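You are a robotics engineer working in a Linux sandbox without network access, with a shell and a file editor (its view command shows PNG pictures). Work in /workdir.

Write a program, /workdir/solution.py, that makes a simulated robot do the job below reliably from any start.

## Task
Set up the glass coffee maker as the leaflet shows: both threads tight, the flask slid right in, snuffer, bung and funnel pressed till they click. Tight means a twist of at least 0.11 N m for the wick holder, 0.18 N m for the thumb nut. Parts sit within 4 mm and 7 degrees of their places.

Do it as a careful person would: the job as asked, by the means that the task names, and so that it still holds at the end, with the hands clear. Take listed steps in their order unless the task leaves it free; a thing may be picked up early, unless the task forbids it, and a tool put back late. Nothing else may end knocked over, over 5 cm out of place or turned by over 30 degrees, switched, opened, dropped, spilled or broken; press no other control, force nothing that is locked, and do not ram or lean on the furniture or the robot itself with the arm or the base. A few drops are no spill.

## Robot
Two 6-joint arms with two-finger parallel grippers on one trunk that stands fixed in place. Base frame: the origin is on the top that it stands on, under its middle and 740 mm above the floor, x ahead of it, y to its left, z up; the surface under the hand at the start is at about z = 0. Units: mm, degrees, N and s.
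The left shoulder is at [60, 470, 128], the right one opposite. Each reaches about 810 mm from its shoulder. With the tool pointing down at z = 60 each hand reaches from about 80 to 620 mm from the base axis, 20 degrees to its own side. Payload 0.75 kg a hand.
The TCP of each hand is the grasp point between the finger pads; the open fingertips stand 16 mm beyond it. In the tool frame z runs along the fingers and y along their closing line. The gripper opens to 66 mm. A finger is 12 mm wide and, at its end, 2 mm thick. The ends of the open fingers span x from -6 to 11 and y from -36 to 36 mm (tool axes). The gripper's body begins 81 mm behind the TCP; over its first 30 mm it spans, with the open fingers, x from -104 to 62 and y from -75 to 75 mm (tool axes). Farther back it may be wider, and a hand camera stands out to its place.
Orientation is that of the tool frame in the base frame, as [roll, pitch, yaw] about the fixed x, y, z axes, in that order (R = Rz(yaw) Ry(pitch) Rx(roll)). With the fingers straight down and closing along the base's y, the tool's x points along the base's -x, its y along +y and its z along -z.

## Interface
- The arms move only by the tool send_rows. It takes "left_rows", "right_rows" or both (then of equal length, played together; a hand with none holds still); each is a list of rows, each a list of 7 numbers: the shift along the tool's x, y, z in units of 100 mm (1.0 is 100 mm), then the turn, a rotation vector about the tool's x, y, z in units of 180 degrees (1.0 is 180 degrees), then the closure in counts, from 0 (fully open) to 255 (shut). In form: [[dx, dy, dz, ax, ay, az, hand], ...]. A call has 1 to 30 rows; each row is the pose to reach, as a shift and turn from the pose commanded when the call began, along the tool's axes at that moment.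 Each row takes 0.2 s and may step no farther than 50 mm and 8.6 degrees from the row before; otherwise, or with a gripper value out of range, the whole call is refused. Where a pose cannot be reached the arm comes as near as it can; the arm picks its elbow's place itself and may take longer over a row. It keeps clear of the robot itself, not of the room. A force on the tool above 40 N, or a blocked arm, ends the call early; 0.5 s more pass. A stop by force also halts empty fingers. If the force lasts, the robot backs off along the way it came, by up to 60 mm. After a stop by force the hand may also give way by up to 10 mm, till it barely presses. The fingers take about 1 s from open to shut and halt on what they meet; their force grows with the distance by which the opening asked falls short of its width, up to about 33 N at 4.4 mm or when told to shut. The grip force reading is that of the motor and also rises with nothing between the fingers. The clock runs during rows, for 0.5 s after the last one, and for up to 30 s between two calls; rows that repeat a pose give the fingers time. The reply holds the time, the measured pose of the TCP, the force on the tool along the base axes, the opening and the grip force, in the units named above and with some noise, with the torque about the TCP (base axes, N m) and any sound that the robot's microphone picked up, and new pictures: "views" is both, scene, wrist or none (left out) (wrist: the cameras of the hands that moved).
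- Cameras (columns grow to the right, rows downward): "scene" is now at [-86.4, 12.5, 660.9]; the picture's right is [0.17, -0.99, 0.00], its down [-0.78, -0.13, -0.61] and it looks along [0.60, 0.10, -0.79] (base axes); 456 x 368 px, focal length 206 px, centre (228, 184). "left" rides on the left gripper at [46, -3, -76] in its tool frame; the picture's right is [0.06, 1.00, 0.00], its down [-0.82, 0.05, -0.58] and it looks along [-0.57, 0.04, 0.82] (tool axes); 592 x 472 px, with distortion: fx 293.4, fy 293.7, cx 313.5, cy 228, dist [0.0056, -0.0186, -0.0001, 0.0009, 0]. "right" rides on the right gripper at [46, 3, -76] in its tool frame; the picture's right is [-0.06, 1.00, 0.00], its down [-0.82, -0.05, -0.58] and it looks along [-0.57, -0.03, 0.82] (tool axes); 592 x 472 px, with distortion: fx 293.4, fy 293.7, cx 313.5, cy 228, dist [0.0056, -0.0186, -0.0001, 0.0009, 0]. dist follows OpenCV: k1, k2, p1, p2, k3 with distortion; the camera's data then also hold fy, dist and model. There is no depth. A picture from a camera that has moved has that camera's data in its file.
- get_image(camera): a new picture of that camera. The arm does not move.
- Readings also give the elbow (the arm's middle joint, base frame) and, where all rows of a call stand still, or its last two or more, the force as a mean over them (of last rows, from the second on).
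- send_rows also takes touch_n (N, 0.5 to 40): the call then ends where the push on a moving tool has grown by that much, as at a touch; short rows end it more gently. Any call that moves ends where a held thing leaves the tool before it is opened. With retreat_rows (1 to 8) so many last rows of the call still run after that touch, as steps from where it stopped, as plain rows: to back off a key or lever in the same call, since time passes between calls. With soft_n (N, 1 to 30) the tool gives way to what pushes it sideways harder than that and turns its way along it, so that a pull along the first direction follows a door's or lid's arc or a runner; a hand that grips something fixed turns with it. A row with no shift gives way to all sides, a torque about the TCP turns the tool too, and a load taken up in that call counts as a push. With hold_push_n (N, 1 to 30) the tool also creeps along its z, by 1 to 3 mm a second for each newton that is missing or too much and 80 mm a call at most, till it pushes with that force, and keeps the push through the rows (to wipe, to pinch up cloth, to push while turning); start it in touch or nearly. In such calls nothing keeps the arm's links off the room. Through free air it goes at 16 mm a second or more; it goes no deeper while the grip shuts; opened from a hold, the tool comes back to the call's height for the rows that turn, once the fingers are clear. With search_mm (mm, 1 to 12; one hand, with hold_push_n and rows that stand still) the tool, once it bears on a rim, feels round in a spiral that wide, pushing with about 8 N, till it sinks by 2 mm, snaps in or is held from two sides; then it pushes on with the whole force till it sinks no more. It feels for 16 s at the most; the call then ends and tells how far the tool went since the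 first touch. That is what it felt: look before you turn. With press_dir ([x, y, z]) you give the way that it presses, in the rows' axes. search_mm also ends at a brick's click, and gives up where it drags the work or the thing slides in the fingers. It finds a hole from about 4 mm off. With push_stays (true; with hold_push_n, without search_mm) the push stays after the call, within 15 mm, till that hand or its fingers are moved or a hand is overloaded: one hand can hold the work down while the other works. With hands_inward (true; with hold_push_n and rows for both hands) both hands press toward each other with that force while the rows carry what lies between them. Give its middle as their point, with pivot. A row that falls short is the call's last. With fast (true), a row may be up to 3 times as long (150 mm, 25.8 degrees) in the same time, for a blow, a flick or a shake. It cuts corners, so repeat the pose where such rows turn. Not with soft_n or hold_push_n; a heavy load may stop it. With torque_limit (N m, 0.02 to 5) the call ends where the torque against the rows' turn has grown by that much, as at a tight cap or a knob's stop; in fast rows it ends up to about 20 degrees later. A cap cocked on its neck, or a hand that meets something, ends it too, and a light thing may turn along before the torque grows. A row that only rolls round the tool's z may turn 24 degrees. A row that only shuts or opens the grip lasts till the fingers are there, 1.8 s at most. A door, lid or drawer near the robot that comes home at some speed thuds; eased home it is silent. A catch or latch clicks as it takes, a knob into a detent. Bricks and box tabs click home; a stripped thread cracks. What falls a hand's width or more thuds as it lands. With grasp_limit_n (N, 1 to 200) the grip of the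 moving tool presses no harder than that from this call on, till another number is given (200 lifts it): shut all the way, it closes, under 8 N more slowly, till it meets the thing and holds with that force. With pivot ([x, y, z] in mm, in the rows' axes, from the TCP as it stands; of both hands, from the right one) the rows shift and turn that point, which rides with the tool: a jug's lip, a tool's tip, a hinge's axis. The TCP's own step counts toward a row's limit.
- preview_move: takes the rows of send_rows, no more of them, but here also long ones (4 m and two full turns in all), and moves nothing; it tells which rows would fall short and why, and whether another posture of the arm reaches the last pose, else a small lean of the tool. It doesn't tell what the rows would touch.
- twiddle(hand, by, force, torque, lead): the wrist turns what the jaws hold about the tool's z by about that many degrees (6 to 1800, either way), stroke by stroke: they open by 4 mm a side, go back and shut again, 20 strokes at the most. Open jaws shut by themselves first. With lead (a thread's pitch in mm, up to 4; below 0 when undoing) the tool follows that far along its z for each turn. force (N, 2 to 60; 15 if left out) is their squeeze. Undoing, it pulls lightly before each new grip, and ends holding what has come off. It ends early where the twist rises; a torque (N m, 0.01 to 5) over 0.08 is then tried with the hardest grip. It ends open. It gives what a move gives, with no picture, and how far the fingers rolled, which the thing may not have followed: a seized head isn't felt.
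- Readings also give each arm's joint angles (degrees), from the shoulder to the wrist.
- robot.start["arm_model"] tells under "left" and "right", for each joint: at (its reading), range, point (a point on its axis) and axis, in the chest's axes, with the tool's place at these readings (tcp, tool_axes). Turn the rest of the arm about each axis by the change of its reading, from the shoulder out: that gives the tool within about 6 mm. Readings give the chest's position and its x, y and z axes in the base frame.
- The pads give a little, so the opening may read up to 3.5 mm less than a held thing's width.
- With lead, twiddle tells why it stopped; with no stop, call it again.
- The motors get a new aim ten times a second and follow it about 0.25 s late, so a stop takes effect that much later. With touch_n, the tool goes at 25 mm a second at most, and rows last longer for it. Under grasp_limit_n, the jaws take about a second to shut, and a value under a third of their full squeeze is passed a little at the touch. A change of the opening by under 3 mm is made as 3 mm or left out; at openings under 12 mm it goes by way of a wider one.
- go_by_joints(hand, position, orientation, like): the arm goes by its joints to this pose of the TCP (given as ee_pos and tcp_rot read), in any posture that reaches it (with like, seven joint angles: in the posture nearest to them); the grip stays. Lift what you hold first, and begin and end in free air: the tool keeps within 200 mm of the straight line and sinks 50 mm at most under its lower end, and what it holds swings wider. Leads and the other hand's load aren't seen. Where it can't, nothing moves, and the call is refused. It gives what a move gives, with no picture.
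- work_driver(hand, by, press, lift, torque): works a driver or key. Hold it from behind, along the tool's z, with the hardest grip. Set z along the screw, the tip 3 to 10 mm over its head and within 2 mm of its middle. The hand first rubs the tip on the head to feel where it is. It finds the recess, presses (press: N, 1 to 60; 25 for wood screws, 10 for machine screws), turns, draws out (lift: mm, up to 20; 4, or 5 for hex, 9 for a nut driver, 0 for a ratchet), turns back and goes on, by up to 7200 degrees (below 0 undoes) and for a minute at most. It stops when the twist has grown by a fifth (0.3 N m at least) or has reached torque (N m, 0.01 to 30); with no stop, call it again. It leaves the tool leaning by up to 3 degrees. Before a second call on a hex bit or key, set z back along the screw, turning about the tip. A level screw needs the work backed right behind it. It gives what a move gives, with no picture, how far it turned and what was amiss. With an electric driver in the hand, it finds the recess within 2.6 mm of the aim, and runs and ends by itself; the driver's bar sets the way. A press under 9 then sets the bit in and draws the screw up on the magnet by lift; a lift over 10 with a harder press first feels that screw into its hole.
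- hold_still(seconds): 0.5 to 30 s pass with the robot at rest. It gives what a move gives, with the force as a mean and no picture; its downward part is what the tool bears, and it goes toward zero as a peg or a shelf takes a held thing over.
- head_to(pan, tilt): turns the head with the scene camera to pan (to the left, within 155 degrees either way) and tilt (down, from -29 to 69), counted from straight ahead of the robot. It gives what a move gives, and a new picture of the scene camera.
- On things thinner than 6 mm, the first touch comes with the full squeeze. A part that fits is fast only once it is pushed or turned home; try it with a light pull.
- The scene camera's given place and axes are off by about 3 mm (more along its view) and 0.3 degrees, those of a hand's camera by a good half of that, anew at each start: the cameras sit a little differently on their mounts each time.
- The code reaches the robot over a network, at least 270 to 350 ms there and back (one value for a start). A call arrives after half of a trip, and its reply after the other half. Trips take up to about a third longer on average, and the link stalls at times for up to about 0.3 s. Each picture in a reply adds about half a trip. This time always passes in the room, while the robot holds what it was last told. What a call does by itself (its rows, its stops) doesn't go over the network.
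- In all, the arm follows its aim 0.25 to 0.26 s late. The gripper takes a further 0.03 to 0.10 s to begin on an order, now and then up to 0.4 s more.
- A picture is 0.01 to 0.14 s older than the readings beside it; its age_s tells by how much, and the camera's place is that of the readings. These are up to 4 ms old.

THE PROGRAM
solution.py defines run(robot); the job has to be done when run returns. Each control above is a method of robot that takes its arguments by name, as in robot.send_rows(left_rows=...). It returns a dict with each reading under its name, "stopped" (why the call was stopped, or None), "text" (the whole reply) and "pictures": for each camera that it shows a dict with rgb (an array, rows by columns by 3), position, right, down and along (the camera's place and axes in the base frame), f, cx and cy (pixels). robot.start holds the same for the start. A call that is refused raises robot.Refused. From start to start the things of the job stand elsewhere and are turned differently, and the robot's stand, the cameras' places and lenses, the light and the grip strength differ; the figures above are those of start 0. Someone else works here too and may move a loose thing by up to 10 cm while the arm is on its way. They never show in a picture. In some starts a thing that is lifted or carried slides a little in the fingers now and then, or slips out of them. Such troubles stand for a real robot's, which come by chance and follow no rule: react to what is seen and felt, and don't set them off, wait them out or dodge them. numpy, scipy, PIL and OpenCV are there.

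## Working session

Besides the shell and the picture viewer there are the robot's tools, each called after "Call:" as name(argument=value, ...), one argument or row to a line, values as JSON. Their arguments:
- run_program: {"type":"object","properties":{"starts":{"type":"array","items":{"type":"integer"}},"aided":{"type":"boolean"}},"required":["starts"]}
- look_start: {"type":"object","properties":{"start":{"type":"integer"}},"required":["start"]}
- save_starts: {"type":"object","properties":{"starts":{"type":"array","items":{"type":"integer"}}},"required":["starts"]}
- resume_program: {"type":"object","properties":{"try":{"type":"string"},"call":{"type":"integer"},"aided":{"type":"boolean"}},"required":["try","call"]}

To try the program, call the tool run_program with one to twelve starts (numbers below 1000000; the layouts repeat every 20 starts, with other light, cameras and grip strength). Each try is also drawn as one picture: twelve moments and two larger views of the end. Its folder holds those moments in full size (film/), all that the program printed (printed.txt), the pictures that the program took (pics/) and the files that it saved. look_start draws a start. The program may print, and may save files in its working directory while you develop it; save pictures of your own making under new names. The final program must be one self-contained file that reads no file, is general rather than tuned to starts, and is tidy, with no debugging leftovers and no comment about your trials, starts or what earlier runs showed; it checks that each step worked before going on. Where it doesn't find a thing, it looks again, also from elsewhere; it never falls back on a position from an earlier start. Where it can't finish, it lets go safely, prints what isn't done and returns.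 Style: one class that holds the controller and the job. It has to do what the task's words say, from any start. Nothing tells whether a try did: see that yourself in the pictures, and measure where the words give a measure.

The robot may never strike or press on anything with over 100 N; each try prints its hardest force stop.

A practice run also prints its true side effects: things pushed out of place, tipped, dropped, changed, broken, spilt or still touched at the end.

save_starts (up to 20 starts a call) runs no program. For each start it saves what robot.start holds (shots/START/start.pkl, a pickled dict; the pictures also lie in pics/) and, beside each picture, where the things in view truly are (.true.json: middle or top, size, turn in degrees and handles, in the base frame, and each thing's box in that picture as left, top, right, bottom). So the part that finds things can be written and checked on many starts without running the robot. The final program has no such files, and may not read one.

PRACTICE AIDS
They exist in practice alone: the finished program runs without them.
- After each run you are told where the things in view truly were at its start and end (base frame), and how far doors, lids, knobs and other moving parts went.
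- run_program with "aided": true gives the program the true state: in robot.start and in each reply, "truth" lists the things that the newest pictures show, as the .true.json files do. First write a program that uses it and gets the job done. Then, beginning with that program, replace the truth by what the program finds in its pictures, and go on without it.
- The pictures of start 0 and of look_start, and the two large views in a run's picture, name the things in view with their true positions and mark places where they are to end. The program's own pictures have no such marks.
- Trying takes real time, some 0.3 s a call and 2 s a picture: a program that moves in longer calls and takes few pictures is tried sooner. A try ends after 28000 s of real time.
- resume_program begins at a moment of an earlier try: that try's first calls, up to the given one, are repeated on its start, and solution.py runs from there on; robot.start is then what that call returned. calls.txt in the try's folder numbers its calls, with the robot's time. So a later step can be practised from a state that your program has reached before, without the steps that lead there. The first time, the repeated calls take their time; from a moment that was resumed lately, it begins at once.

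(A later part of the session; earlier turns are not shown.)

```bash
cd /workdir; ls runs/038_start9 | head -30; sed -n 1,150p runs/038_start9/log.txt | cut -c1-190
```

```text
calls.txt
ck_15.pkl
ck_49.pkl
ck_536.pkl
ck_83.pkl
film
film.png
log.txt
looks.pkl
pics
printed.txt
solution.py
1 t1 _run_module_as_main/_run_code/begin/begin l n0 p[273.8  92.3 296.5] F[-3.   5.  -4.3] T[-0.06 -0.01 -0.02] g65.9
2 t6 go_to_best/go_to_best/follow/drive l n17 p[384.8 412.1 406.6] F[ 3.4 -1.6  3.8] T[0.08 0.06 0.06] g65.9
      went left chart[-10. 330. 280.   0.   0.  20.] cost 0 cpu 0.0
3 t9 go_to_best/go_to_best/follow/drive r n14 p[ 385.2 -412.5  406. ] F[ 0.5  0.4 -1. ] T[-0.02  0.1  -0.08] g65.9
      went right chart[ 10. 330. 280.   0.   0.  20.] cost 0 cpu 0.0
4 LOOK 0 scene <module>/begin/begin
      lid          ok n42 fit0.80 ev36 chi0 d827 mv[ 5.5  2.2 -6.3 -0.   0.1 -0. ] err[-2.2  0.4  0. ] tilt 0.0/0
      stand        ok n226 fit0.70 ev33 chi1 d714 mv[ 0.5 -1.7 -1.5 -0.4 -0.3 -0.2] err[-2.2 -0.4 -1.3] tilt 0.0/0 yaw -0.8
      bung         ok n60 fit0.84 ev26 chi0 d791 mv[ 3.9  0.4 -6.8 -0.3  1.1 -0. ] err[-2.8  0.5 -0. ] tilt 0.0/0
      flask        ok n95 fit0.66 ev27 chi0 d752 mv[ 1.   0.5 -2.1 -0.1  0.1 -0. ] err[-2.  -0.7 -0.5] tilt 0.0/0
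      burner       ok n69 fit0.66 ev26 chi0 d798 mv[ 2.  -1.1 -3.9 -0.7  1.1 -0.3] err[-1.4  1.4 -0. ] tilt 0.0/0
      lost ['bracket', 'bung', 'burner', 'flask', 'funnel holder', 'lid', 'snuffer', 'stand', 'thumb nut', 'wick holder'] found ['lid', 'stand', 'bung', 'flask', 'burner']
5 LOOK 1 left begin/begin/fit_fingers
6 LOOK 2 right begin/begin/fit_fingers
7 t21 go_to_best/go_to_best/follow/drive l n23 p[269.8 137.1 251.5] F[-0.3 -0.4  0.2] T[ 0.05 -0.03  0.06] g65.9
      went left chart[-58. 395. 126. -62.   0.  15.] cost 3 cpu 0.0
8 LOOK 3 left begin/begin/peer
      stand        ok n400 fit0.76 ev40 chi4 d375 mv[ 8.7 -1.9 -0.6  2.8 -1.3  4.8] err[-0.4 -0.7 -1.3] tilt 0.0/0 yaw -0.8
      bung         ok n107 fit0.75 ev39 chi1 d339 mv[ 1.3 -1.5  0.9 -0.7  0.  -0.6] err[-0.  -0.3  0. ] tilt 0.0/0
      flask        ok n103 fit0.78 ev12 chi1 d319 mv[-0.5  0.8  1.4  0.5 -0.2  0.1] err[ 0.  -1.9 -0.5] tilt 0.0/0
      wick holder  ok n106 fit0.84 ev39 chi0 d374 mv[-0.2  0.8  1.3  0.1  0.1 -0. ] err[-0.1 -1.5 -0.5] tilt 0.0/0
      lost ['bracket', 'funnel holder', 'snuffer', 'thumb nut', 'wick holder'] found ['wick holder']
9 t31 go_to_best/go_to_best/follow/drive l n24 p[383.3 417.4 406.5] F[-2.8 -0.2 -2.8] T[-0.05 -0.02 -0.09] g65.9
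      went left chart[-10. 330. 280.   0.   0.  20.] cost 0 cpu 0.1
10 t36 go_to_best/go_to_best/follow/drive r n23 p[ 269.9 -126.8  247.5] F[ 0.1 -0.4  1. ] T[-0.02  0.08  0.  ] g65.9
      went right chart[ 58. 404. 122.  62.   0.  15.] cost 3 cpu 0.0
11 LOOK 4 right begin/begin/peer
      stand        ok n400 fit0.71 ev38 chi1 d375 mv[ 1.  -0.4  4.2  1.1  0.1 -2.1] err[ 0.4 -1.5 -1.3] tilt 0.0/0 yaw -0.5
      flask        ok n270 fit0.64 ev25 chi2 d491 mv[-1.6 -0.  -0.2 -0.4 -0.4  0.4] err[ 0.6 -1.6 -0.5] tilt 0.0/0
      bung         ok n127 fit0.79 ev46 chi0 d399 mv[ 0.   1.4 -1.   0.1 -0.2  0. ] err[ 0.5 -0.6  0.1] tilt 0.0/0
      wick holder  ok n116 fit0.78 ev26 chi0 d353 mv[-0.  -0.7  1.2 -0.3  0.1 -0. ] err[ 0.6 -0.9 -0.5] tilt 0.0/0
      lost ['bracket', 'funnel holder', 'snuffer', 'thumb nut'] found []
12 t45 go_to_best/go_to_best/follow/drive r n23 p[ 383.2 -413.1  411.4] F[ 0.3  0.7 -1.8] T[ 0.06 -0.05  0.04] g65.9
      went right chart[ 10. 330. 280.   0.   0.  20.] cost 0 cpu 0.0
13 LOOK 5 scene begin/begin/seek
      stand        ok n226 fit0.69 ev33 chi1 d714 mv[ 0.3 -1.2 -1.7 -0.4 -0.3  0. ] err[ 0.6 -1.3 -1.3] tilt 0.1/0 yaw -0.7
      flask        ok n106 fit0.66 ev29 chi0 d752 mv[ 1.4  0.7 -2.6 -0.1  0.1 -0. ] err[ 0.4 -1.5 -0.5] tilt 0.0/0
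      burner       ok n69 fit0.66 ev24 chi0 d798 mv[ 1.9 -1.4 -3.6 -0.7  1.1 -0.3] err[1.3 0.3 0. ] tilt 0.0/0
      lid          ok n34 fit0.89 ev37 chi0 d828 mv[ 5.2  2.4 -7.  -0.1  0.1 -0. ] err[ 0.1 -0.8  0. ] tilt 0.0/0
      bung         ok n60 fit0.84 ev26 chi0 d790 mv[ 3.4  0.6 -5.9 -0.2  1.1  0. ] err[ 0.5 -0.6  0. ] tilt 0.0/0
      wick holder  ok n67 fit0.70 ev9 chi0 d806 mv[ 12.5  -0.7 -18.4  -0.6   1.6  -0.2] err[ 0.6 -1.  -0.5] tilt 0.0/0
      bracket      ok n84 fit0.73 ev19 chi0 d758 mv[-0.7 -2.3 -4.6 -0.3  0.  -0.1] err[-1.  -0.4 -0. ] tilt 0.0/0 yaw 0.9
      lost ['bracket', 'funnel holder', 'snuffer', 'thumb nut'] found ['bracket']
14 t54 go_to_best/go_to_best/follow/drive l n17 p[134.  307.5 282.7] F[ 2.7 -1.8  2.4] T[ 0.09  0.01 -0.05] g65.9
      went left chart[-65. 183. 150.  95.   0. -35.] cost 4 cpu 0.0
15 LOOK 6 left seek/overlook/peer
      stand        ok n260 fit0.70 ev34 chi0 d480 mv[-0.6  0.3 -1.2  0.3  0.  -0. ] err[ 1.1 -1.5 -1.3] tilt 0.1/0 yaw -0.7
      funnel holderok n400 fit0.48 ev28 chi16 d387 mv[ 2.2  6.  -5.6  0.8  0.5 -0.8] err[ 3.7  2.4 -0.1] tilt 0.2/0 yaw -0.6
      funnel       ok n283 fit0.53 ev13 chi11 d366 mv[-1.5 -3.8  2.8  0.  -0.6  0.1] err[ 2.2 -0.4 -0.2] tilt 0.9/0
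      filter rod   ok n194 fit0.66 ev35 chi8 d368 mv[-2.2 -2.5  0.5  0.3 -0.5 -0.1] err[ 3.1  0.7 -0.8] tilt 1.0/0
      lost ['funnel holder', 'snuffer', 'thumb nut'] found ['funnel holder', 'funnel', 'filter rod']
=== install burner call 15 t54 wall 43 cpu 19
16 t61 go_to_best/go_to_best/follow/drive l n17 p[382.3 416.6 400.6] F[-3.4 -0.1 -5. ] T[0.01 0.07 0.07] g65.9
      went left chart[-10. 330. 280.   0.   0.  20.] cost 0 cpu 0.0
17 t65 go_to_best/go_to_best/follow/drive r n17 p[ 303.6 -221.    93.8] F[0.2 0.  1.2] T[ 0.03 -0.03 -0.03] g65.9
      went right chart[ 45. 350. -33.  -0.  -0.  10.] cost 40 cpu 0.0
18 LOOK 7 right <module>/install/pick
      burner       ok n400 fit0.71 ev39 chi2 d176 mv[-1.1  0.7  0.1  0.7 -0.7  0. ] err[1.8 0.1 0. ] tilt 0.0/0
      bracket      ok n48 fit0.77 ev12 chi2 d183 mv[ 0.3 -0.7 -0.6 -0.5  0.  -1. ] err[ 0.7 -0.6 -0.1] tilt 0.1/0 yaw -0.1
      stand        NO n16 fit0.32 ev-0 chi1 d316 mv[-0.7  1.  -0.4 -0.   0.   0.2] err[ 2.1 -1.5 -1.3] tilt 0.1/0 yaw -0.8
      snuffer      ok n83 fit0.78 ev29 chi1 d197 mv[-0.5  0.1  0.4  0.3  1.4  0. ] err[ 2.4  0.  -0.2] tilt 0.0/0
      lost ['snuffer', 'thumb nut'] found ['snuffer']
19 t69 install/pick/glide/drive r n7 p[ 307.6 -219.3   49. ] F[ 1.4 -0.2  1.5] T[-0.03  0.04 -0.02] g65.9
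20 LOOK 8 right <module>/install/pick
      burner       ok n400 fit0.65 ev42 chi3 d134 mv[ 0.4  1.   0.2  0.6 -0.6  0.1] err[1.7 0.3 0. ] tilt 0.1/0
      snuffer      ok n82 fit0.78 ev23 chi1 d159 mv[-0.8  0.2  0.2 -0.2  1.3 -0.1] err[ 2.1  0.  -0.2] tilt 0.0/0
      bracket      ok n76 fit0.82 ev20 chi1 d147 mv[ 0.8  0.6 -0.9 -0.1  0.1 -0.2] err[ 0.3 -0.4 -0.2] tilt 0.1/0 yaw -0.2
      lost ['thumb nut'] found []
21 t72 install/pick/glide/drive r n4 p[ 308.6 -216.5   31.4] F[-0.4  0.9  2.1] T[-0.03  0.04 -0.01] g65.9
22 t74 pick/shut_on/settle/drive r n6 p[ 309.6 -218.7   25.2] F[0.8 1.2 1.2] T[-0.07  0.01 -0.03] g65.9
23 t76 pick/shut_on/settle/drive r n6 p[ 309.1 -216.2   27.2] F[ 0.5 -0.4  3. ] T[-0.06  0.01  0.08] g65.9
24 t78 install/pick/shut_on/grip r n1 p[ 309.1 -216.3   27. ] F[-0.7  0.1  5.2] T[0.13 0.15 0.05] g50.7
25 t80 install/pick/glide/drive r n7 p[ 308.7 -217.9   66.6] F[ 0.5 -0.1 -3.7] T[ 0.01 -0.02 -0.01] g50.7
26 LOOK 9 right install/pick/check_load
      burner       ok n361 fit0.59 ev37 chi0 d114 mv[ 0.4  0.1  0.2  0.9 -0.6 -0. ] err[ 1.2 -0.5 -0.2] tilt 0.8/0
      snuffer      ok n93 fit0.79 ev30 chi1 d172 mv[-1.1 -0.2  0.4 -0.1  1.1 -0.1] err[ 1.8  0.1 -0.2] tilt 0.1/0
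      bracket      ok n49 fit0.79 ev13 chi0 d162 mv[ 0.1  0.2 -0.4 -0.2  0.1 -0. ] err[ 0.2 -0.2 -0.2] tilt 0.1/0 yaw -0.2
      lost ['thumb nut'] found []
27 t88 go_to_best/go_to_best/follow/drive r n26 p[201.2   4.6  62.2] F[ 2.6  7.6 -1.8] T[-0.05 -0.02 -0.03] g50.3
      went right chart[  73.  496.  -65. -116.   -0.    9.] cost 18 cpu 0.6
28 LOOK 10 right install/line_up/check_load
      stand        ok n128 fit0.65 ev14 chi4 d143 mv[ 1.3  0.8  2.9 -0.3 -0.1  0.1] err[ 2.6 -0.6 -1.3] tilt 0.1/0 yaw -0.7
      burner       ok n361 fit0.59 ev30 chi0 d114 mv[ 0.1  0.  -0.2 -0.2  0.2 -0. ] err[ 2.9 -0.8 -0.3] tilt 0.4/1
      snuffer      ok n43 fit0.89 ev21 chi1 d403 mv[-0.9  0.7 -0.8 -0.7 -0.6 -0. ] err[ 3.   0.2 -0.3] tilt 0.1/0
      lost ['thumb nut'] found []
29 t96 go_to_best/go_to_best/follow/drive l n29 p[287.2  54.2  67.8] F[-4.3  4.   1. ] T[ 0.02 -0.05  0.06] g65.9
      went left chart[-62. 475. -67. -88.   0.  55.] cost 13 cpu 0.0
30 LOOK 11 left line_up/watch/peer
      stand        ok n390 fit0.68 ev34 chi3 d192 mv[-0.4 -0.1  2.3  0.4 -0.3 -0.3] err[ 4.2 -1.6 -1.3] tilt 0.1/0 yaw -0.9
      bracket      ok n265 fit0.69 ev29 chi1 d417 mv[-2.4  0.9 -0.8  0.2 -0.  -0.2] err[ 2.5 -1.1 -0.3] tilt 0.1/0 yaw -0.4
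      burner       ok n206 fit0.72 ev21 chi4 d186 mv[-0.5 -1.2 -0.3 -0.3  0.9 -0.2] err[ 4.7 -1.1 -0.2] tilt 0.5/1
      lost ['thumb nut'] found []
31 t100 install/line_up/glide/drive r n3 p[203.8   3.7  51.5] F[-0.3 -1.9  1.4] T[-0.01  0.08  0.02] g50.3
32 t102 install/line_up/settle/drive r n6 p[202.3   4.9  43.5] F[0.1 1.8 0.6] T[0.   0.07 0.02] g50.3
33 t104 install/line_up/settle/drive r n6 p[203.7   4.2  45.4] F[ 1.1 -1.   1. ] T[ 0.02  0.04 -0.01] g50.3
34 LOOK 12 right <module>/install/line_up
      stand        ok n179 fit0.69 ev18 chi1 d127 mv[-0.1  0.1  0.3 -0.1  0.1  0. ] err[ 4.5 -1.5 -1.2] tilt 0.1/0 yaw -0.9
      burner       ok n362 fit0.56 ev30 chi1 d114 mv[ 0.4  0.2 -0.1  0.2 -0.5 -0. ] err[ 4.2 -0.9 -0.2] tilt 0.2/1
      snuffer      ok n44 fit0.88 ev20 chi1 d396 mv[-1.1  1.1  0.  -1.  -0.1 -0.2] err[ 4.2 -1.  -0.3] tilt 0.1/0
      lost ['thumb nut'] found []
35 LOOK 13 left <module>/install/line_up
      stand        ok n346 fit0.71 ev31 chi2 d192 mv[ 0.5 -0.3 -0.1 -0.1 -0.2 -0.1] err[ 4.6 -1.6 -1.3] tilt 0.1/0 yaw -0.9
      bracket      ok n259 fit0.69 ev30 chi1 d416 mv[-2.2  0.6 -0.6  0.1  0.  -0.2] err[ 2.9 -1.3 -0.2] tilt 0.1/0 yaw -0.4
      burner       ok n206 fit0.64 ev23 chi2 d188 mv[ 0.8 -1.8 -0.6 -0.1  0.3 -0.1] err[ 4.4 -1.   0.7] tilt 0.1/1
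      lost ['thumb nut'] found []
      misfit burner [-0.26 -0.8   0.73] lean 0.1 doubt 0.26
36 t108 install/line_up/glide/drive r n2 p[202.7   4.4  46.5] F[ 0.2  2.  -3.5] T[ 0.06 -0.05  0.03] g50.3
37 t110 install/line_up/settle/drive r n6 p[202.6   4.2  45.3] F[0.6 2.4 1.2] T[-0.04  0.06  0.05] g50.3
38 LOOK 14 right <module>/install/line_up
      stand        ok n177 fit0.66 ev18 chi1 d127 mv[ 0.3  0.2  0.2 -0.1  0.1  0. ] err[ 4.6 -1.5 -1.2] tilt 0.0/0 yaw -0.9
      burner       ok n358 fit0.57 ev31 chi0 d114 mv[ 0.3  0.2 -0.1  0.2 -0.3 -0. ] err[ 4.3 -1.1  0.6] tilt 0.2/1
      snuffer      ok n44 fit0.86 ev20 chi0 d395 mv[-1.5  2.   0.5 -0.8 -0.3 -0.1] err[ 4.4 -1.1 -0.4] tilt 0.1/0
      lost ['thumb nut'] found []
39 LOOK 15 left <module>/install/line_up
      stand        ok n345 fit0.66 ev28 chi1 d191 mv[ 0.2 -0.3  0.1 -0.1 -0.1 -0.1] err[ 4.7 -1.6 -1.2] tilt 0.0/0 yaw -0.9
      bracket      ok n261 fit0.68 ev29 chi1 d416 mv[-2.   0.7 -0.4  0.1  0.  -0.2] err[ 3.  -1.5 -0.2] tilt 0.1/0 yaw -0.4
      burner       ok n205 fit0.71 ev24 chi11 d191 mv[ 1.8 -3.6 -0.7  0.5  1.1  0.1] err[ 4.5 -1.2  0.7] tilt 0.3/1
      lost ['thumb nut'] found []
      misfit burner [-0.46  0.13  0.63] lean 0.4 doubt 0.23
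40 t114 _run_module_as_main/_run_code/install/slide_in r n4 p[203.    5.1  42.6] F[-2.6 -5.9  0.2] T[-0.03  0.02 -0.05] g50.3
41 t116 _run_module_as_main/_run_code/install/slide_in r n3 p[204.4   4.9  37.3] F[-0.7  0.   0.9] T[-0.09  0.02  0.02] g50.3
42 t118 _run_code/install/press_home/press r n4 p[204.2   5.   36.1] F[-0.2  0.5  4.3] T[-0.09 -0.1   0.03] g50.3
43 t119 _run_code/install/press_home/press r n4 p[203.8   3.8  36.2] F[-2.2 -5.4 -0.2] T[ 0.07 -0.08  0.02] g50.3
44 LOOK 16 right _run_code/<module>/install
      stand        ok n168 fit0.75 ev20 chi6 d119 mv[-0.2  0.1  0.  -0.1  0.3  3.1] err[ 5.5 -1.7 -1.2] tilt 0.0/0 yaw 2.2
      burner       ok n363 fit0.57 ev32 chi0 d114 mv[ 0.2  0.2  0.   0.3 -0.4 -0. ] err[ 4.7 -1.8  0.5] tilt 0.8/1
      snuffer      ok n44 fit0.85 ev18 chi0 d394 mv[-0.3  0.8  0.3 -1.2 -0.4  0. ] err[ 4.5 -1.2 -0.4] tilt 0.1/0
      lost ['thumb nut'] found []
45 LOOK 17 left _run_code/<module>/install
      stand        ok n316 fit0.61 ev26 chi3 d191 mv[-0.1 -0.4  0.1 -0.  -0.1 -0.7] err[ 5.4 -2.  -1.2] tilt 0.0/0 yaw 1.7
      bracket      ok n259 fit0.71 ev29 chi1 d415 mv[-1.8  0.3 -0.2  0.1  0.  -0.1] err[ 2.9 -1.9 -0.1] tilt 0.1/0 yaw -0.4
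      burner       ok n146 fit0.67 ev16 chi2 d190 mv[ 0.2 -0.6 -0.4  0.9  0.4 -0. ] err[ 4.5 -2.   0.4] tilt 0.8/1
      lost ['thumb nut'] found []
      misfit burner [-1.15 -1.    0.4 ] lean 0.8 doubt 0.32
46 t124 _run_module_as_main/_run_code/install/grip r n1 p[204.2   4.6  36.2] F[ 0.4  2.6 -0.9] T[-0.02  0.02  0.01] g63.6
47 t126 _run_code/install/glide/drive r n6 p[202.4   7.6  70.9] F[ 0.  -0.7 -1.7] T[ 0.03 -0.04 -0.04] g63.6
48 LOOK 18 right _run_code/<module>/install
      stand        ok n191 fit0.69 ev25 chi2 d151 mv[-0.1 -0.1  0.1 -0.1  0.2 -1.5] err[ 4.9 -1.8 -1.2] tilt 0.0/0 yaw 0.2
      burner       ok n400 fit0.67 ev39 chi0 d146 mv[-0.3  0.3 -0.3  0.6  0.   0. ] err[ 4.5 -1.6  0.2] tilt 1.0/0
      snuffer      ok n44 fit0.89 ev22 chi0 d409 mv[-0.3  0.   0.  -0.8 -0.7 -0.1] err[ 4.  -1.7 -0.4] tilt 0.1/0
      wick holder  ok n43 fit0.94 ev12 chi0 d240 mv[-0.   0.3 -0.1 -0.   0.6  0. ] err[ 4.4 -1.9 -0.4] tilt 0.0/0
      lost ['thumb nut'] found []
49 LOOK 19 left _run_code/<module>/install
      stand        ok n398 fit0.67 ev33 chi7 d191 mv[-0.2 -0.1  0.  -0.1 -0.1 -0.9] err[ 5.2 -1.9 -1.2] tilt 0.0/0 yaw -0.4
      bracket      ok n257 fit0.71 ev29 chi1 d416 mv[-2.   0.1 -0.2  0.1  0.1 -0.1] err[ 3.2 -2.4 -0.1] tilt 0.1/0 yaw -0.3
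      burner       ok n273 fit0.64 ev35 chi2 d189 mv[ 0.2 -1.2 -0.2  0.1  0.9 -0.1] err[ 4.9 -1.7  0.3] tilt 0.9/0
      lost ['thumb nut'] found []
      misfit burner [-0.6  -1.07  0.24] lean 0.8 doubt 0.33
=== install wick holder call 49 t126 wall 103 cpu 33
50 t137 go_to_best/go_to_best/follow/drive l n29 p[377.3 414.  402.6] F[-4.  -0.2 -4.1] T[-0.07 -0.07 -0.04] g65.9
```

```bash
cd /workdir && awk '/=== screw/{f=1} f' runs/038_start9/log.txt | grep -v "^      \(stand\|brack\|snuf\|lost\|bung\|flask\|lid\)" | cut -c1-150 | sed 's/_run_module_as_main\///; s/_run_code\///' | head -135
```

```text
=== screw wick holder call 83 t200 wall 167 cpu 45
84 t210 go_to_best/go_to_best/follow/drive l n29 p[379.6 412.6 403.7] F[-2.8  0.3 -4.7] T[-0.04 -0.06 -0.07] g65.9
      went left chart[-10. 330. 280.   0.   0.  20.] cost 0 cpu 0.0
85 t216 go_to_best/go_to_best/follow/drive r n27 p[203.6   8.2  99.1] F[-1.9 -5.2 -0.1] T[ 0.01 -0.02 -0.07] g41.7
      went right chart[ 73. 500. -37.  10.  -0. -10.] cost 0 cpu 0.1
86 LOOK 31 right <module>/screw
      burner       ok n202 fit0.88 ev49 chi1 d177 mv[-0.3 -0.2  0.5 -0.1  0.3  0. ] err[ 5.5 -1.   0.7] tilt 0.4/0
      wick holder  ok n269 fit0.64 ev34 chi1 d147 mv[ 0.1 -0.   0.8 -0.5  0.3  0. ] err[ 5.6 -0.8  0.2] tilt 0.1/0
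87 t221 screw/glide/drive r n9 p[204.5   2.5  59.2] F[0.3 1.5 1.2] T[-0.02  0.03 -0.08] g41.7
88 t222 screw/swing r n2 p[205.3   1.7  57.9] F[-2.7 -5.5  0.1] T[-0.05  0.01  0.07] g41.7
      twist 0.069 {'wick holder': 0, 'thumb nut': 0}
89 t223 screw/swing r n2 p[205.3   2.4  58.3] F[-0.5 -4.4  0.6] T[-0.04 -0.03  0.06] g41.7
      twist 0.052 {'wick holder': 0, 'thumb nut': 0}
90 t224 screw/swing r n2 p[205.7   3.1  59.6] F[ 0.2  1.9 -0.5] T[-0.03 -0.02  0.05] g41.7
      twist 0.045 {'wick holder': 0, 'thumb nut': 0}
91 t226 screw/swing r n2 p[204.5   2.   57.9] F[ 1.8  6.8 -0.8] T[-0.06 -0.01  0.04] g41.7
      twist 0.034 {'wick holder': 0, 'thumb nut': 0}
92 t227 screw/swing r n2 p[204.9   2.1  58.4] F[-0.4 -0.8 -2.3] T[ 0.   -0.02  0.04] g41.7
      twist 0.037 {'wick holder': 0, 'thumb nut': 0}
93 t231 screw/swing r n15 p[201.8   3.8  55. ] F[ 1.9  6.5 -1.3] T[-0.03  0.   -0.04] g41.7
94 LOOK 32 right <module>/screw
      wick holder  ok n341 fit0.64 ev29 chi3 d106 mv[-0.  -0.6  0.3 -0.8 -0.4  0.2] err[ 5.4 -0.7  0.2] tilt 0.2/0
      burner       ok n208 fit0.72 ev28 chi6 d135 mv[-0.3 -0.7 -0.  -1.   0.7  0.1] err[ 5.3 -0.8  0.7] tilt 0.3/0
95 t234 screw/shut_on/settle/drive r n6 p[204.5   2.8  61.7] F[-0.6 -2.   0.6] T[0.04 0.02 0.04] g41.7
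96 t236 screw/shut_on/settle/drive r n6 p[202.2   3.1  60.1] F[-0.4 -0.6  1.8] T[ 0.02 -0.05  0.1 ] g41.7
97 t238 screw/shut_on/grip r n1 p[202.5   3.5  60. ] F[0.1 0.7 4.1] T[-0.1   0.13  0.05] g29.6
98 t239 screw/stroke/press r n4 p[202.5   3.7  59.6] F[ 0.6  1.  19. ] T[-0.12 -0.07  0.06] g29.6
99 t246 screw/stroke/swing r n22 p[204.3   3.9  58.7] F[ 1.   3.6 10. ] T[0.   0.06 0.09] g29.6
      twist 0.093 {'wick holder': 140, 'thumb nut': 0}
100 t248 screw/press r n4 p[204.6   3.7  58.9] F[1.9 6.1 0.4] T[-0.15 -0.05 -0.07] g29.6
101 t249 screw/grip r n1 p[204.6   4.   58.9] F[-0.6 -0.1  0.9] T[-0.06  0.02 -0.01] g41.7
102 t254 screw/swing r n22 p[201.2   4.4  56.8] F[ 2.   5.5 -0.5] T[-0.04 -0.03 -0.06] g41.7
103 LOOK 33 right <module>/screw
      wick holder  ok n341 fit0.62 ev30 chi0 d108 mv[-0.4  0.1 -0.5  0.3  0.  -0. ] err[5.5 0.1 1. ] tilt 0.2/0
      burner       ok n231 fit0.77 ev35 chi3 d136 mv[-0.5 -0.3  0.  -0.6  0.4 -0.1] err[ 5.5 -0.   0.7] tilt 0.2/0
104 t258 screw/shut_on/settle/drive r n6 p[204.2   3.9  62.3] F[0.8 1.6 1.8] T[-0.08  0.03  0.04] g41.7
105 t260 screw/shut_on/settle/drive r n6 p[202.5   2.5  57.6] F[-1.  -3.2  0.8] T[ 0.02 -0.04  0.04] g41.7
106 t262 screw/shut_on/settle/drive r n6 p[202.8   4.3  59.3] F[-0.5  0.5  1. ] T[-0.01  0.02 -0.02] g41.7
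107 t264 screw/shut_on/grip r n1 p[203.1   4.3  59.2] F[-0.8  0.8  2.6] T[-0.01  0.02  0.02] g29.6
108 t265 screw/stroke/press r n4 p[203.    4.2  58.9] F[-0.2 -0.1 16. ] T[ 0.02 -0.11  0.03] g29.6
109 t270 screw/stroke/swing r n22 p[204.6   4.3  58.1] F[ 1.2  6.6 10.6] T[-0.01 -0.04  0.08] g29.6
      twist 0.076 {'wick holder': 280, 'thumb nut': 0}
110 t272 screw/press r n4 p[204.7   4.1  58.3] F[ 1.2  4.5 -0.9] T[ 0.03 -0.05 -0.03] g29.6
111 t274 screw/grip r n1 p[204.9   4.7  58.2] F[0.5 1.6 0.1] T[ 0.    0.   -0.01] g41.7
112 t279 screw/swing r n22 p[201.9   4.9  57.7] F[ 2.6  6.6 -0.3] T[ 0.03  0.04 -0.07] g41.7
113 LOOK 34 right <module>/screw
      burner       ok n237 fit0.81 ev36 chi3 d137 mv[-1.   0.1 -0.2 -0.6  0.4 -0.1] err[ 5.7 -0.1  0.8] tilt 0.2/0
      wick holder  ok n342 fit0.62 ev30 chi1 d109 mv[ 0.1  0.1 -0.4 -0.2 -0.3 -0. ] err[6.1 0.  1.2] tilt 0.2/0
114 t283 screw/shut_on/settle/drive r n6 p[204.7   5.4  62.2] F[0.2 0.5 1.5] T[ 0.   -0.04  0.02] g41.7
115 t285 screw/shut_on/settle/drive r n6 p[202.3   4.3  56.7] F[0.  1.  0.6] T[-0.06  0.04  0.01] g41.7
116 t287 screw/shut_on/settle/drive r n6 p[204.1   4.5  59.6] F[0.1 1.3 1.5] T[-0.03  0.05  0.01] g41.7
117 t289 screw/shut_on/settle/drive r n6 p[203.4   4.   57.3] F[ 0.  -0.4  0.3] T[ 0.   -0.05 -0.07] g41.7
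118 t290 screw/shut_on/grip r n1 p[203.7   4.4  57.1] F[0.3 0.8 4. ] T[-0.07  0.07 -0.02] g29.6
119 t292 screw/stroke/press r n4 p[203.6   4.4  56.9] F[-0.3 -1.2 17.2] T[ 0.08 -0.16  0.01] g29.6
120 t299 screw/stroke/swing r n22 p[204.3   4.9  55.3] F[ 0.2  4.6 11.2] T[-0.12 -0.04  0.09] g29.6
      twist 0.068 {'wick holder': 420, 'thumb nut': 0}
121 t301 screw/press r n4 p[204.3   4.8  55.5] F[ 1.2  3.1 -1. ] T[-0.05 -0.03 -0.05] g29.6
122 t302 screw/grip r n1 p[204.2   4.9  55.7] F[ 0.3  2.3 -0.3] T[ 0.01 -0.05 -0.04] g41.7
123 t307 screw/swing r n22 p[201.9   6.3  56.3] F[ 1.8  6.8 -1. ] T[-0.07  0.01 -0.01] g41.7
124 LOOK 35 right <module>/screw
      burner       ok n235 fit0.80 ev33 chi1 d136 mv[-0.5 -0.2 -0.4 -0.5  0.1 -0. ] err[5.8 0.4 0.8] tilt 0.1/0
      wick holder  ok n343 fit0.57 ev30 chi0 d109 mv[ 0.1 -0.2 -0.5 -0.1 -0.2  0.1] err[6.  0.3 1.4] tilt 0.2/0
125 t311 screw/shut_on/settle/drive r n6 p[204.    4.3  60.4] F[-0.1 -0.3  0.9] T[0.03 0.06 0.01] g41.7
126 t313 screw/shut_on/settle/drive r n6 p[203.    5.7  56.7] F[0.6 1.5 1.2] T[-0.03  0.01 -0.03] g41.7
127 t314 screw/shut_on/grip r n1 p[203.7   5.   56.2] F[-0.5  2.3  7.3] T[-0.13  0.08  0.04] g29.6
128 t316 screw/stroke/press r n4 p[203.6   4.9  56. ] F[-1.  -1.3 17. ] T[ 0.06 -0.09  0.1 ] g29.6
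129 t321 screw/stroke/swing r n22 p[205.1   5.1  54.3] F[0.8 2.9 8.4] T[ 0.06 -0.04  0.07] g29.6
      twist 0.078 {'wick holder': 560, 'thumb nut': 0}
130 t322 screw/press r n4 p[204.6   3.7  54.6] F[ 0.   0.3 -2.6] T[ 0.04 -0.04  0.05] g29.6
131 t324 screw/grip r n1 p[205.7   3.9  54.7] F[ 1.4  4.3 -1.1] T[0.   0.04 0.07] g41.7
132 t329 screw/swing r n22 p[202.9   5.5  55.3] F[ 2.7  7.8 -0.8] T[ 0.    0.02 -0.04] g41.7
133 LOOK 36 right <module>/screw
      wick holder  ok n341 fit0.60 ev30 chi6 d109 mv[ 1.3 -0.9 -0.2  0.6  0.6 -0. ] err[ 5.4 -0.6  0.6] tilt 0.2/0
      burner       ok n240 fit0.69 ev30 chi3 d136 mv[-0.2 -0.4 -0.4 -0.8  0.4 -0. ] err[ 5.4 -0.7  0.8] tilt 0.1/0
134 t332 screw/shut_on/settle/drive r n6 p[204.3   2.9  58. ] F[-0.4  1.3  1.4] T[-0.04 -0.01  0.01] g41.7
135 t334 screw/shut_on/settle/drive r n6 p[202.    3.9  57.8] F[0.5 0.4 1.5] T[-0.02  0.05  0.03] g41.7
136 t336 screw/shut_on/settle/drive r n6 p[203.1   3.3  56.2] F[0.2 0.4 1.6] T[0.   0.08 0.03] g41.7
137 t338 screw/shut_on/grip r n1 p[203.4   2.5  55.9] F[0.5 2.5 4.8] T[-0.22  0.14  0.01] g29.6
138 t339 screw/stroke/press r n4 p[203.7   2.8  54.9] F[ 1.4  1.9 15.9] T[-0.05 -0.08  0.03] g29.6
139 t342 screw/stroke/swing r n7 p[203.5   2.9  54.6] F[-0.8 -6.  12.9] T[ 0.04 -0.04  0.1 ] g29.6
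      twist 0.091 {'wick holder': 600, 'thumb nut': 0}
140 t344 screw/stroke/swing r n3 p[203.4   3.   54.4] F[ 0.2 -4.4 13.2] T[-0.15 -0.03  0.08] g29.6
      twist 0.078 {'wick holder': np.float64(609.0734857728681), 'thumb nut': 0}
141 t345 screw/stroke/swing r n3 p[203.    3.6  54.3] F[-0.7 -5.7 12.8] T[ 0.05 -0.01  0.06] g29.6
      twist 0.058 {'wick holder': np.float64(619.2985832982102), 'thumb nut': 0}
142 t346 screw/stroke/swing r n3 p[203.1   3.8  54.1] F[-1.9 -5.5 13.5] T[-0.04 -0.04  0.09] g29.6
      twist 0.081 {'wick holder': np.float64(631.2104791998911), 'thumb nut': 0}
143 t348 screw/stroke/swing r n3 p[203.2   4.   54. ] F[0.  0.2 8. ] T[-0.12  0.    0.07] g29.6
      twist 0.062 {'wick holder': np.float64(641.1679074059178), 'thumb nut': 0}
144 t349 screw/stroke/swing r n3 p[203.    4.1  53.9] F[ 1.4  5.2 11.2] T[-0.05  0.04  0.1 ] g29.6
      twist 0.101 {'wick holder': np.float64(652.7788296520386), 'thumb nut': 0}
145 t351 screw/stroke/swing r n3 p[203.3   4.1  53.9] F[ 1.2  5.4 10.3] T[-0.06  0.    0.08] g29.6
      twist 0.073 {'wick holder': np.float64(661.0037600893589), 'thumb nut': 0}
146 t352 screw/stroke/swing r n3 p[203.4   4.   53.8] F[1.3 6.1 9.7] T[-0.05 -0.04  0.07] g29.6
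      twist 0.059 {'wick holder': np.float64(671.6503881821312), 'thumb nut': 0}
147 t354 screw/stroke/swing r n3 p[203.4   4.   53.6] F[ 1.1  5.3 10.8] T[-0.07  0.    0.11] g29.6
      twist 0.099 {'wick holder': np.float64(683.5404665537367), 'thumb nut': 0}
148 t355 screw/stroke/swing r n3 p[203.3   3.9  53.6] F[0.1 3.2 7.2] T[ 0.09 -0.04  0.08] g29.6
      twist 0.092 {'wick holder': np.float64(691.961683367536), 'thumb nut': 0}
149 t357 screw/stroke/swing r n3 p[203.4   3.7  53.4] F[0.4 6.4 8.8] T[ 0.02 -0.07  0.1 ] g29.6
      twist 0.100 {'wick holder': np.float64(699.9999999999998), 'thumb nut': 0}
150 t358 screw/press r n4 p[203.2   3.   53.5] F[ 0.6  3.1 -1.1] T[ 0.24 -0.06 -0.04] g29.6
151 t360 screw/grip r n1 p[202.6   1.5  54.5] F[-1.8 -0.9 -1.3] T[ 0.03 -0.04 -0.05] g41.7
152 t365 screw/swing r n22 p[201.4   4.1  55.2] F[ 1.3  7.2 -0.6] T[-0.04  0.04 -0.09] g41.7
153 LOOK 37 right <module>/screw
      burner       ok n239 fit0.70 ev30 chi3 d135 mv[-0.2 -0.2 -0.3 -0.5  0.8 -0. ] err[ 5.3 -0.5  0.8] tilt 0.0/0
      wick holder  ok n342 fit0.59 ev31 chi1 d109 mv[ 0.2 -0.2 -0.1 -0.8 -0.6  0.1] err[ 5.5 -0.4  0.9] tilt 0.2/0
154 t368 screw/shut_on/settle/drive r n6 p[203.7   2.   57. ] F[-0.1 -0.9  1.6] T[-0.03  0.05  0.08] g41.7
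155 t370 screw/shut_on/settle/drive r n6 p[202.8   3.8  56.7] F[0.1 0.4 1.6] T[ 0.06 -0.03 -0.05] g41.7
156 t372 screw/shut_on/grip r n1 p[203.4   3.6  55.6] F[-0.5  1.   2.6] T[ 0.07  0.01 -0.02] g30.0
157 t374 screw/stroke/press r n4 p[203.3   3.5  55.3] F[-1.1 -0.7 18.2] T[ 0.01 -0.14  0.07] g30.0
158 t375 screw/stroke/swing r n3 p[203.4   3.8  55.2] F[-1.3 -7.  14.8] T[ 0.04 -0.06  0.15] g30.0
      twist 0.139 {'wick holder': np.float64(712.8571428571427), 'thumb nut': 0}
159 t376 screw/stroke/swing r n2 p[203.    4.3  54.9] F[ 0.9 -4.9 13.6] T[ 0.   -0.07  0.14] g30.0
      twist 0.132 {'wick holder': np.float64(717.8649207778054), 'thumb nut': 0}
160 t378 screw/stroke/swing r n2 p[203.3   4.5  53.7] F[-1.3 -5.5 13.4] T[ 0.   -0.06  0.12] g29.6
      twist 0.112 {'wick holder': np.float64(723.5025458314794), 'thumb nut': 0}
161 t379 screw/stroke/swing r n3 p[203.3   4.7  53.3] F[-0.4 -5.7 11.9] T[-0.01 -0.09  0.17] g29.6
      twist 0.157 {'wick holder': np.float64(730.8166024533291), 'thumb nut': 0}
162 t380 screw/stroke/swing r n2 p[203.5   4.6  53.4] F[-1.  -4.4  2.9] T[ 0.12 -0.08  0.15] g29.6
      twist 0.130 {'wick holder': np.float64(734.2686544048521), 'thumb nut': 0}
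163 t382 screw/stroke/swing r n2 p[203.3   4.6  53.2] F[-0.6 -5.8 12.1] T[ 0.06 -0.13  0.17] g29.6
      twist 0.146 {'wick holder': np.float64(740.001362659816), 'thumb nut': 0}
164 t383 screw/stroke/swing r n2 p[202.9   4.3  53.3] F[ 0.3 -0.6  6.4] T[-0.11 -0.02  0.15] g29.6
      twist 0.151 {'wick holder': np.float64(744.4283122734952), 'thumb nut': 0}
165 t384 screw/stroke/swing r n2 p[202.8   4.5  53.1] F[-1.9 -4.5 12.6] T[-0.07 -0.14  0.21] g29.6
      twist 0.188 {'wick holder': np.float64(748.3905405531278), 'thumb nut': 0}
166 t385 screw/stroke r n0 p[202.9   4.6  53.1] F[-1.2 -4.6 12.4] T[-0.08 -0.09  0.06] g29.6
      twist 0.046 {'wick holder': np.float64(748.3905405531278), 'thumb nut': 0}
167 t387 screw/stroke r n0 p[202.9   4.7  53.1] F[-1.3 -4.7 12.1] T[-0.12 -0.1   0.05] g29.6
      twist 0.036 {'wick holder': np.float64(748.3905405531278), 'thumb nut': 0}
168 t388 screw/stroke r n0 p[202.9   4.8  53.1] F[-1.6 -4.4 11.4] T[-0.08 -0.13  0.08] g29.6
      twist 0.060 {'wick holder': np.float64(748.3905405531278), 'thumb nut': 0}
169 t390 screw/stroke/swing r n3 p[203.1   4.5  53. ] F[-0.4 -5.8 11.3] T[ 0.04 -0.08  0.26] g29.6
      twist 0.246 {'wick holder': np.float64(758.2430215852579), 'thumb nut': 0}
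```

```bash
cd /workdir && for k in 9 1 17; do echo == $k; grep twist runs/038_start$k/log.txt | awk '{printf "%s@%d ", $2, $5}' | cut -c1-2300; echo; done
```

```text
== 9
0.069@0 0.052@0 0.045@0 0.034@0 0.037@0 0.093@140 0.076@280 0.068@420 0.078@560 0.091@600 0.078@0 0.058@0 0.081@0 0.062@0 0.101@0 0.073@0 0.059@0 0.099@0 0.092@0 0.100@0 0.139@0 0.132@0 0.112@0 0.157@0 0.130@0 0.146@0 0.151@0 0.188@0 0.046@0 0.036@0 0.060@0 0.246@0 0.019@0 0.069@0 0.032@0 0.181@0 0.074@0 0.062@0 0.069@0 0.173@0 0.043@0 0.102@0 0.042@0 0.177@0 0.064@0 0.046@0 0.018@0 0.131@0 0.123@0 0.155@0 0.237@0 0.068@0 0.095@0 0.087@0 0.190@0 0.059@0 0.068@0 0.067@0 0.163@0 0.075@0 0.074@0 0.054@0 0.163@0 0.084@0 0.062@0 0.083@0 0.207@0 0.144@0 0.122@0 0.074@0 0.189@0 0.064@0 0.062@0 0.055@0 0.266@0 0.046@0 0.069@0 0.031@0 0.247@0 0.040@0 0.033@0 0.038@0 0.175@0 0.049@0 0.041@0 0.068@0 0.186@0 0.073@0 0.052@0 0.030@0 0.201@0 0.042@0 0.034@0 0.047@0 0.181@0 0.090@0 0.068@0 0.052@0 0.213@0 0.074@0 0.085@0 0.037@0 0.151@0 0.147@0 0.136@0 0.091@0 0.148@0 0.071@0 0.143@0 0.155@0 0.163@0 0.065@0 0.083@0 0.033@0 0.227@0 0.111@0 0.049@0 0.096@0 0.225@0 0.070@0 0.062@0 0.022@0 0.205@0 0.071@0 0.092@0 0.037@0 0.217@0 0.071@0 0.071@0 0.061@0 0.262@0 0.042@0 0.078@0 0.023@0 0.180@0 0.064@0 0.042@0 0.009@0 0.191@0 0.033@0 0.054@0 0.021@0 0.144@0 0.084@0 0.110@0 0.206@0 0.063@0 0.085@0 0.037@0 0.085@0 0.194@0 0.054@0 0.014@0 0.010@0 0.223@0 0.090@0 0.062@0 0.048@0 0.142@0 0.245@0 0.099@0 0.032@0 0.049@0 0.127@0 0.130@0 0.239@0 0.026@0 0.025@0 0.038@0 0.226@0 0.081@0 0.047@0 0.045@0 0.259@0 0.054@0 0.081@0 0.061@0 0.213@0 0.088@0 0.029@0 0.033@0 0.200@0 0.073@0 0.027@0 0.033@0 0.236@0 0.104@0 0.018@0 0.045@0 0.222@0 0.091@0 0.073@0 0.034@0 0.225@0 0.038@0 0.039@0 0.079@0 0.152@0 0.099@0 0.145@0 0.170@0 0.079@0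 0.054@0 0.092@0 0.201@0 0.048@0 0.063@0 0.008@0 0.175@0 0.059@0 0.036@0 0.069@0 0.156@0 0.190@0 0.092@0 0.079@0 0.074@0 0.136@0 0.106@0 0.220@0 0.057@0 0.064@0 0.064@0 0.255@0 0.044@0 0.062@0 0.055@0 0.240@0 0.091@0 0.051@0 0.048@0 0.233@0 0.112@0 0.040@0 0.046@0 0.216@0 0.081@0 0.102@0 0.081@0 0.265@0 0.056@0 0.012@0 0.044@0 0.171@0 0.069@0 0.033@0 0.017@0 0.227@0 0.055@0 0.039@0 0.060@0 0.181@0 0.102@0 0.051@0 0.102@0 0.189@0 0.080@0 0.055@0 0.021@0 0.219@0 0.090@0 0.064@0 0.035@0 0.195@0 0.065@0 0.057@0 0.036@0 0.135@0 0.164@0 0.054@0 0.046@0 0.056@0 0.150@0 0.212@0 0.065@0 0.070@0 0.097@0 0.134@0 0.236@0 0.107@0 0.094@0 0.067@0 0.286@0 0.103@0 0.082@0 0.065@0 0.

== 1
0.038@0 0.079@0 0.072@0 0.040@0 0.050@0 0.116@135 0.078@270 0.067@405 0.115@540 0.090@600 0.096@0 0.090@0 0.077@0 0.122@0 0.056@0 0.084@0 0.083@0 0.092@0 0.108@0 0.114@0 0.161@0 0.180@0 0.114@0 0.084@0 0.042@0 0.222@0 0.070@0 0.089@0 0.059@0 0.207@0 0.078@0 0.046@0 0.061@0 0.293@0 0.089@0 0.071@0 0.062@0 0.240@0 0.095@0 0.095@0 0.051@0 0.095@0 0.195@0 0.057@0 0.074@0 0.055@0 0.224@0 0.102@0 0.074@0 0.085@0 0.206@0 0.102@0 0.090@0 0.110@0 0.319@0 0.100@0 0.115@0 0.078@0 0.250@0 0.098@0 0.094@0 0.107@0 0.178@0 0.066@0 0.050@0 0.120@0 0.223@0 0.091@0 0.099@0 0.085@0 0.300@0 0.121@0 0.135@0 0.087@0 0.235@0 0.108@0 0.096@0 0.099@0 0.280@0 0.095@0 0.088@0 0.117@0 0.231@0 0.072@0 0.082@0 0.062@0 0.292@0 0.154@0 0.106@0 0.096@0 0.240@0 0.106@0 0.103@0 0.097@0 0.269@0 0.108@0 0.082@0 0.072@0 0.228@0 0.082@0 0.079@0 0.061@0 0.253@0 0.063@0 0.064@0 0.098@0 0.279@0 0.077@0 0.051@0 0.081@0 0.240@0 0.094@0 0.058@0 0.031@0 0.252@0 0.086@0 0.093@0 0.076@0 0.231@0 0.087@0 0.049@0 0.058@0 0.245@0 0.066@0 0.064@0 0.061@0 0.228@0 0.096@0 0.091@0 0.097@0 0.208@0 0.068@0 0.086@0 0.039@0 0.204@0 0.122@0 0.094@0 0.081@0 0.229@0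 0.096@0 0.119@0 0.075@0 0.208@0 0.086@0 0.085@0 0.033@0 0.249@0 0.119@0 0.070@0 0.068@0 0.115@0 0.273@0 0.157@0 0.100@0 0.079@0 0.268@0 0.112@0 0.084@0 0.149@0 0.280@0 0.121@0 0.112@0 0.106@0 0.299@0 0.080@0 0.072@0 0.118@0 0.235@0 0.096@0 0.114@0 0.107@0 0.294@0 0.119@0 0.127@0 0.088@0 0.254@0 0.130@0 0.136@0 0.093@0 0.326@0 0.118@0 0.103@0 0.095@0 0.305@0 0.181@0 0.113@0 0.158@0 0.248@0 0.125@0 0.063@0 0.082@0 0.142@0 0.157@0 0.175@0 0.098@0 0.105@0 0.097@0 0.109@0 0.217@0 0.086@0 0.107@0 0.101@0 0.136@0 0.169@0 0.083@0 0.062@0 0.092@0 0.161@0 0.205@0 0.090@0 0.041@0 0.064@0 0.179@0 0.037@0 0.074@0 0.057@0 0.205@0 0.099@0 0.089@0 0.106@0 0.163@0 0.286@0 0.137@0 0.108@0 0.090@0 0.296@0 0.120@0 0.118@0 0.098@0 0.295@0 0.110@0 0.098@0 0.056@0 0.235@0 0.113@0 0.091@0 0.113@0 0.247@0 0.077@0 0.107@0 0.092@0 0.268@0 0.076@0 0.109@0 0.094@0 0.162@0 0.305@0 0.082@0 0.047@0 0.056@0 0.325@0 0.081@0 0.090@0 0.075@0 0.182@0 0.105@0 0.112@0 0.079@0 0.239@0 0.064@0 0.057@0 0.079@0 0.142@0 0.159@0 0.167@0 0.132@0 0.045@0 0.115@0 0.209@0 0.109@0 0.088@0 0.040@0 0.193@0 0.095@0 0.079@0 0.093@0 0.165@0 0.252@0 0.089@0 0.084@0 0.084@0 0.231@0 0.065@0 0.069@0 0.094@0 0.182@0 0.

== 17
0.057@0 0.058@0 0.011@0 0.041@0 0.059@0 0.071@140 0.058@280 0.099@420 0.043@560 0.093@600 0.046@0 0.109@0 0.061@0 0.059@0 0.043@0 0.088@0 0.087@0 0.070@0 0.059@0 0.058@0 0.125@0 0.133@0 0.126@0 0.178@0 0.064@0 0.068@0 0.036@0 0.185@0 0.058@0 0.071@0 0.063@0 0.202@0 0.101@0 0.050@0 0.056@0 0.131@0 0.176@0 0.113@0 0.086@0 0.072@0 0.193@0 0.128@0 0.076@0 0.067@0 0.192@0 0.087@0 0.121@0 0.095@0 0.228@0 0.089@0 0.101@0 0.092@0 0.200@0 0.117@0 0.118@0 0.103@0 0.205@0 0.105@0 0.116@0 0.091@0 0.251@0 0.166@0 0.105@0 0.109@0 0.189@0 0.150@0 0.090@0 0.110@0 0.228@0 0.118@0 0.126@0 0.158@0 0.223@0 0.151@0 0.108@0 0.084@0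 0.170@0 0.161@0 0.129@0 0.092@0 0.214@0 0.177@0 0.081@0 0.113@0 0.174@0 0.068@0 0.120@0 0.113@0 0.193@0 0.120@0 0.087@0 0.056@0 0.232@0 0.140@0 0.118@0 0.134@0 0.187@0 0.113@0 0.130@0 0.067@0 0.221@0 0.113@0 0.069@0 0.045@0 0.173@0 0.049@0 0.064@0 0.070@0 0.089@0 0.122@0 0.144@0 0.165@0 0.075@0 0.051@0 0.046@0 0.197@0 0.065@0 0.004@0 0.108@0 0.194@0 0.067@0 0.057@0 0.053@0 0.197@0 0.083@0 0.047@0 0.087@0 0.224@0 0.108@0 0.111@0 0.071@0 0.222@0 0.088@0 0.062@0 0.089@0 0.193@0 0.144@0 0.083@0 0.073@0 0.239@0 0.103@0 0.106@0 0.067@0 0.202@0 0.105@0 0.089@0 0.074@0 0.281@0 0.170@0 0.145@0 0.118@0 0.172@0 0.134@0 0.101@0 0.108@0 0.237@0 0.075@0 0.091@0 0.051@0 0.224@0 0.100@0 0.071@0 0.085@0 0.238@0 0.054@0 0.076@0 0.057@0 0.187@0 0.112@0 0.127@0 0.092@0 0.254@0 0.100@0 0.125@0 0.086@0 0.163@0 0.016@0 0.039@0 0.049@0 0.210@0 0.082@0 0.065@0 0.058@0 0.183@0 0.065@0 0.055@0 0.065@0 0.187@0 0.063@0 0.034@0 0.050@0 0.142@0 0.156@0 0.057@0 0.043@0 0.027@0 0.200@0 0.047@0 0.037@0 0.061@0 0.131@0 0.189@0 0.033@0 0.084@0 0.032@0 0.245@0 0.094@0 0.069@0 0.119@0 0.189@0 0.112@0 0.054@0 0.093@0 0.125@0 0.200@0 0.074@0 0.046@0 0.089@0 0.230@0 0.065@0 0.108@0 0.065@0 0.199@0 0.059@0 0.053@0 0.052@0 0.144@0 0.184@0 0.072@0 0.099@0 0.084@0 0.227@0 0.067@0 0.065@0 0.037@0 0.196@0 0.035@0 0.054@0 0.063@0 0.102@0 0.143@0 0.148@0 0.134@0 0.147@0 0.234@0 0.069@0 0.096@0 0.052@0 0.160@0 0.089@0 0.077@0 0.025@0 0.217@0 0.109@0 0.054@0 0.098@0 0.220@0 0.108@0 0.056@0 0.086@0 0.154@0 0.184@0 0.100@0 0.078@0 0.071@0 0.122@0 0.091@0 0.266@0 0.133@0 0.072@0 0.063@0 0.218@0 0.084@0 0.147@0 0.142@0 0.255@0 0.102@0 0.131@0 0.108@0 0.214@0 0.152@0 0.155@0 0.117@0 0.267@0 0.147@0 0.124@0 0.
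```

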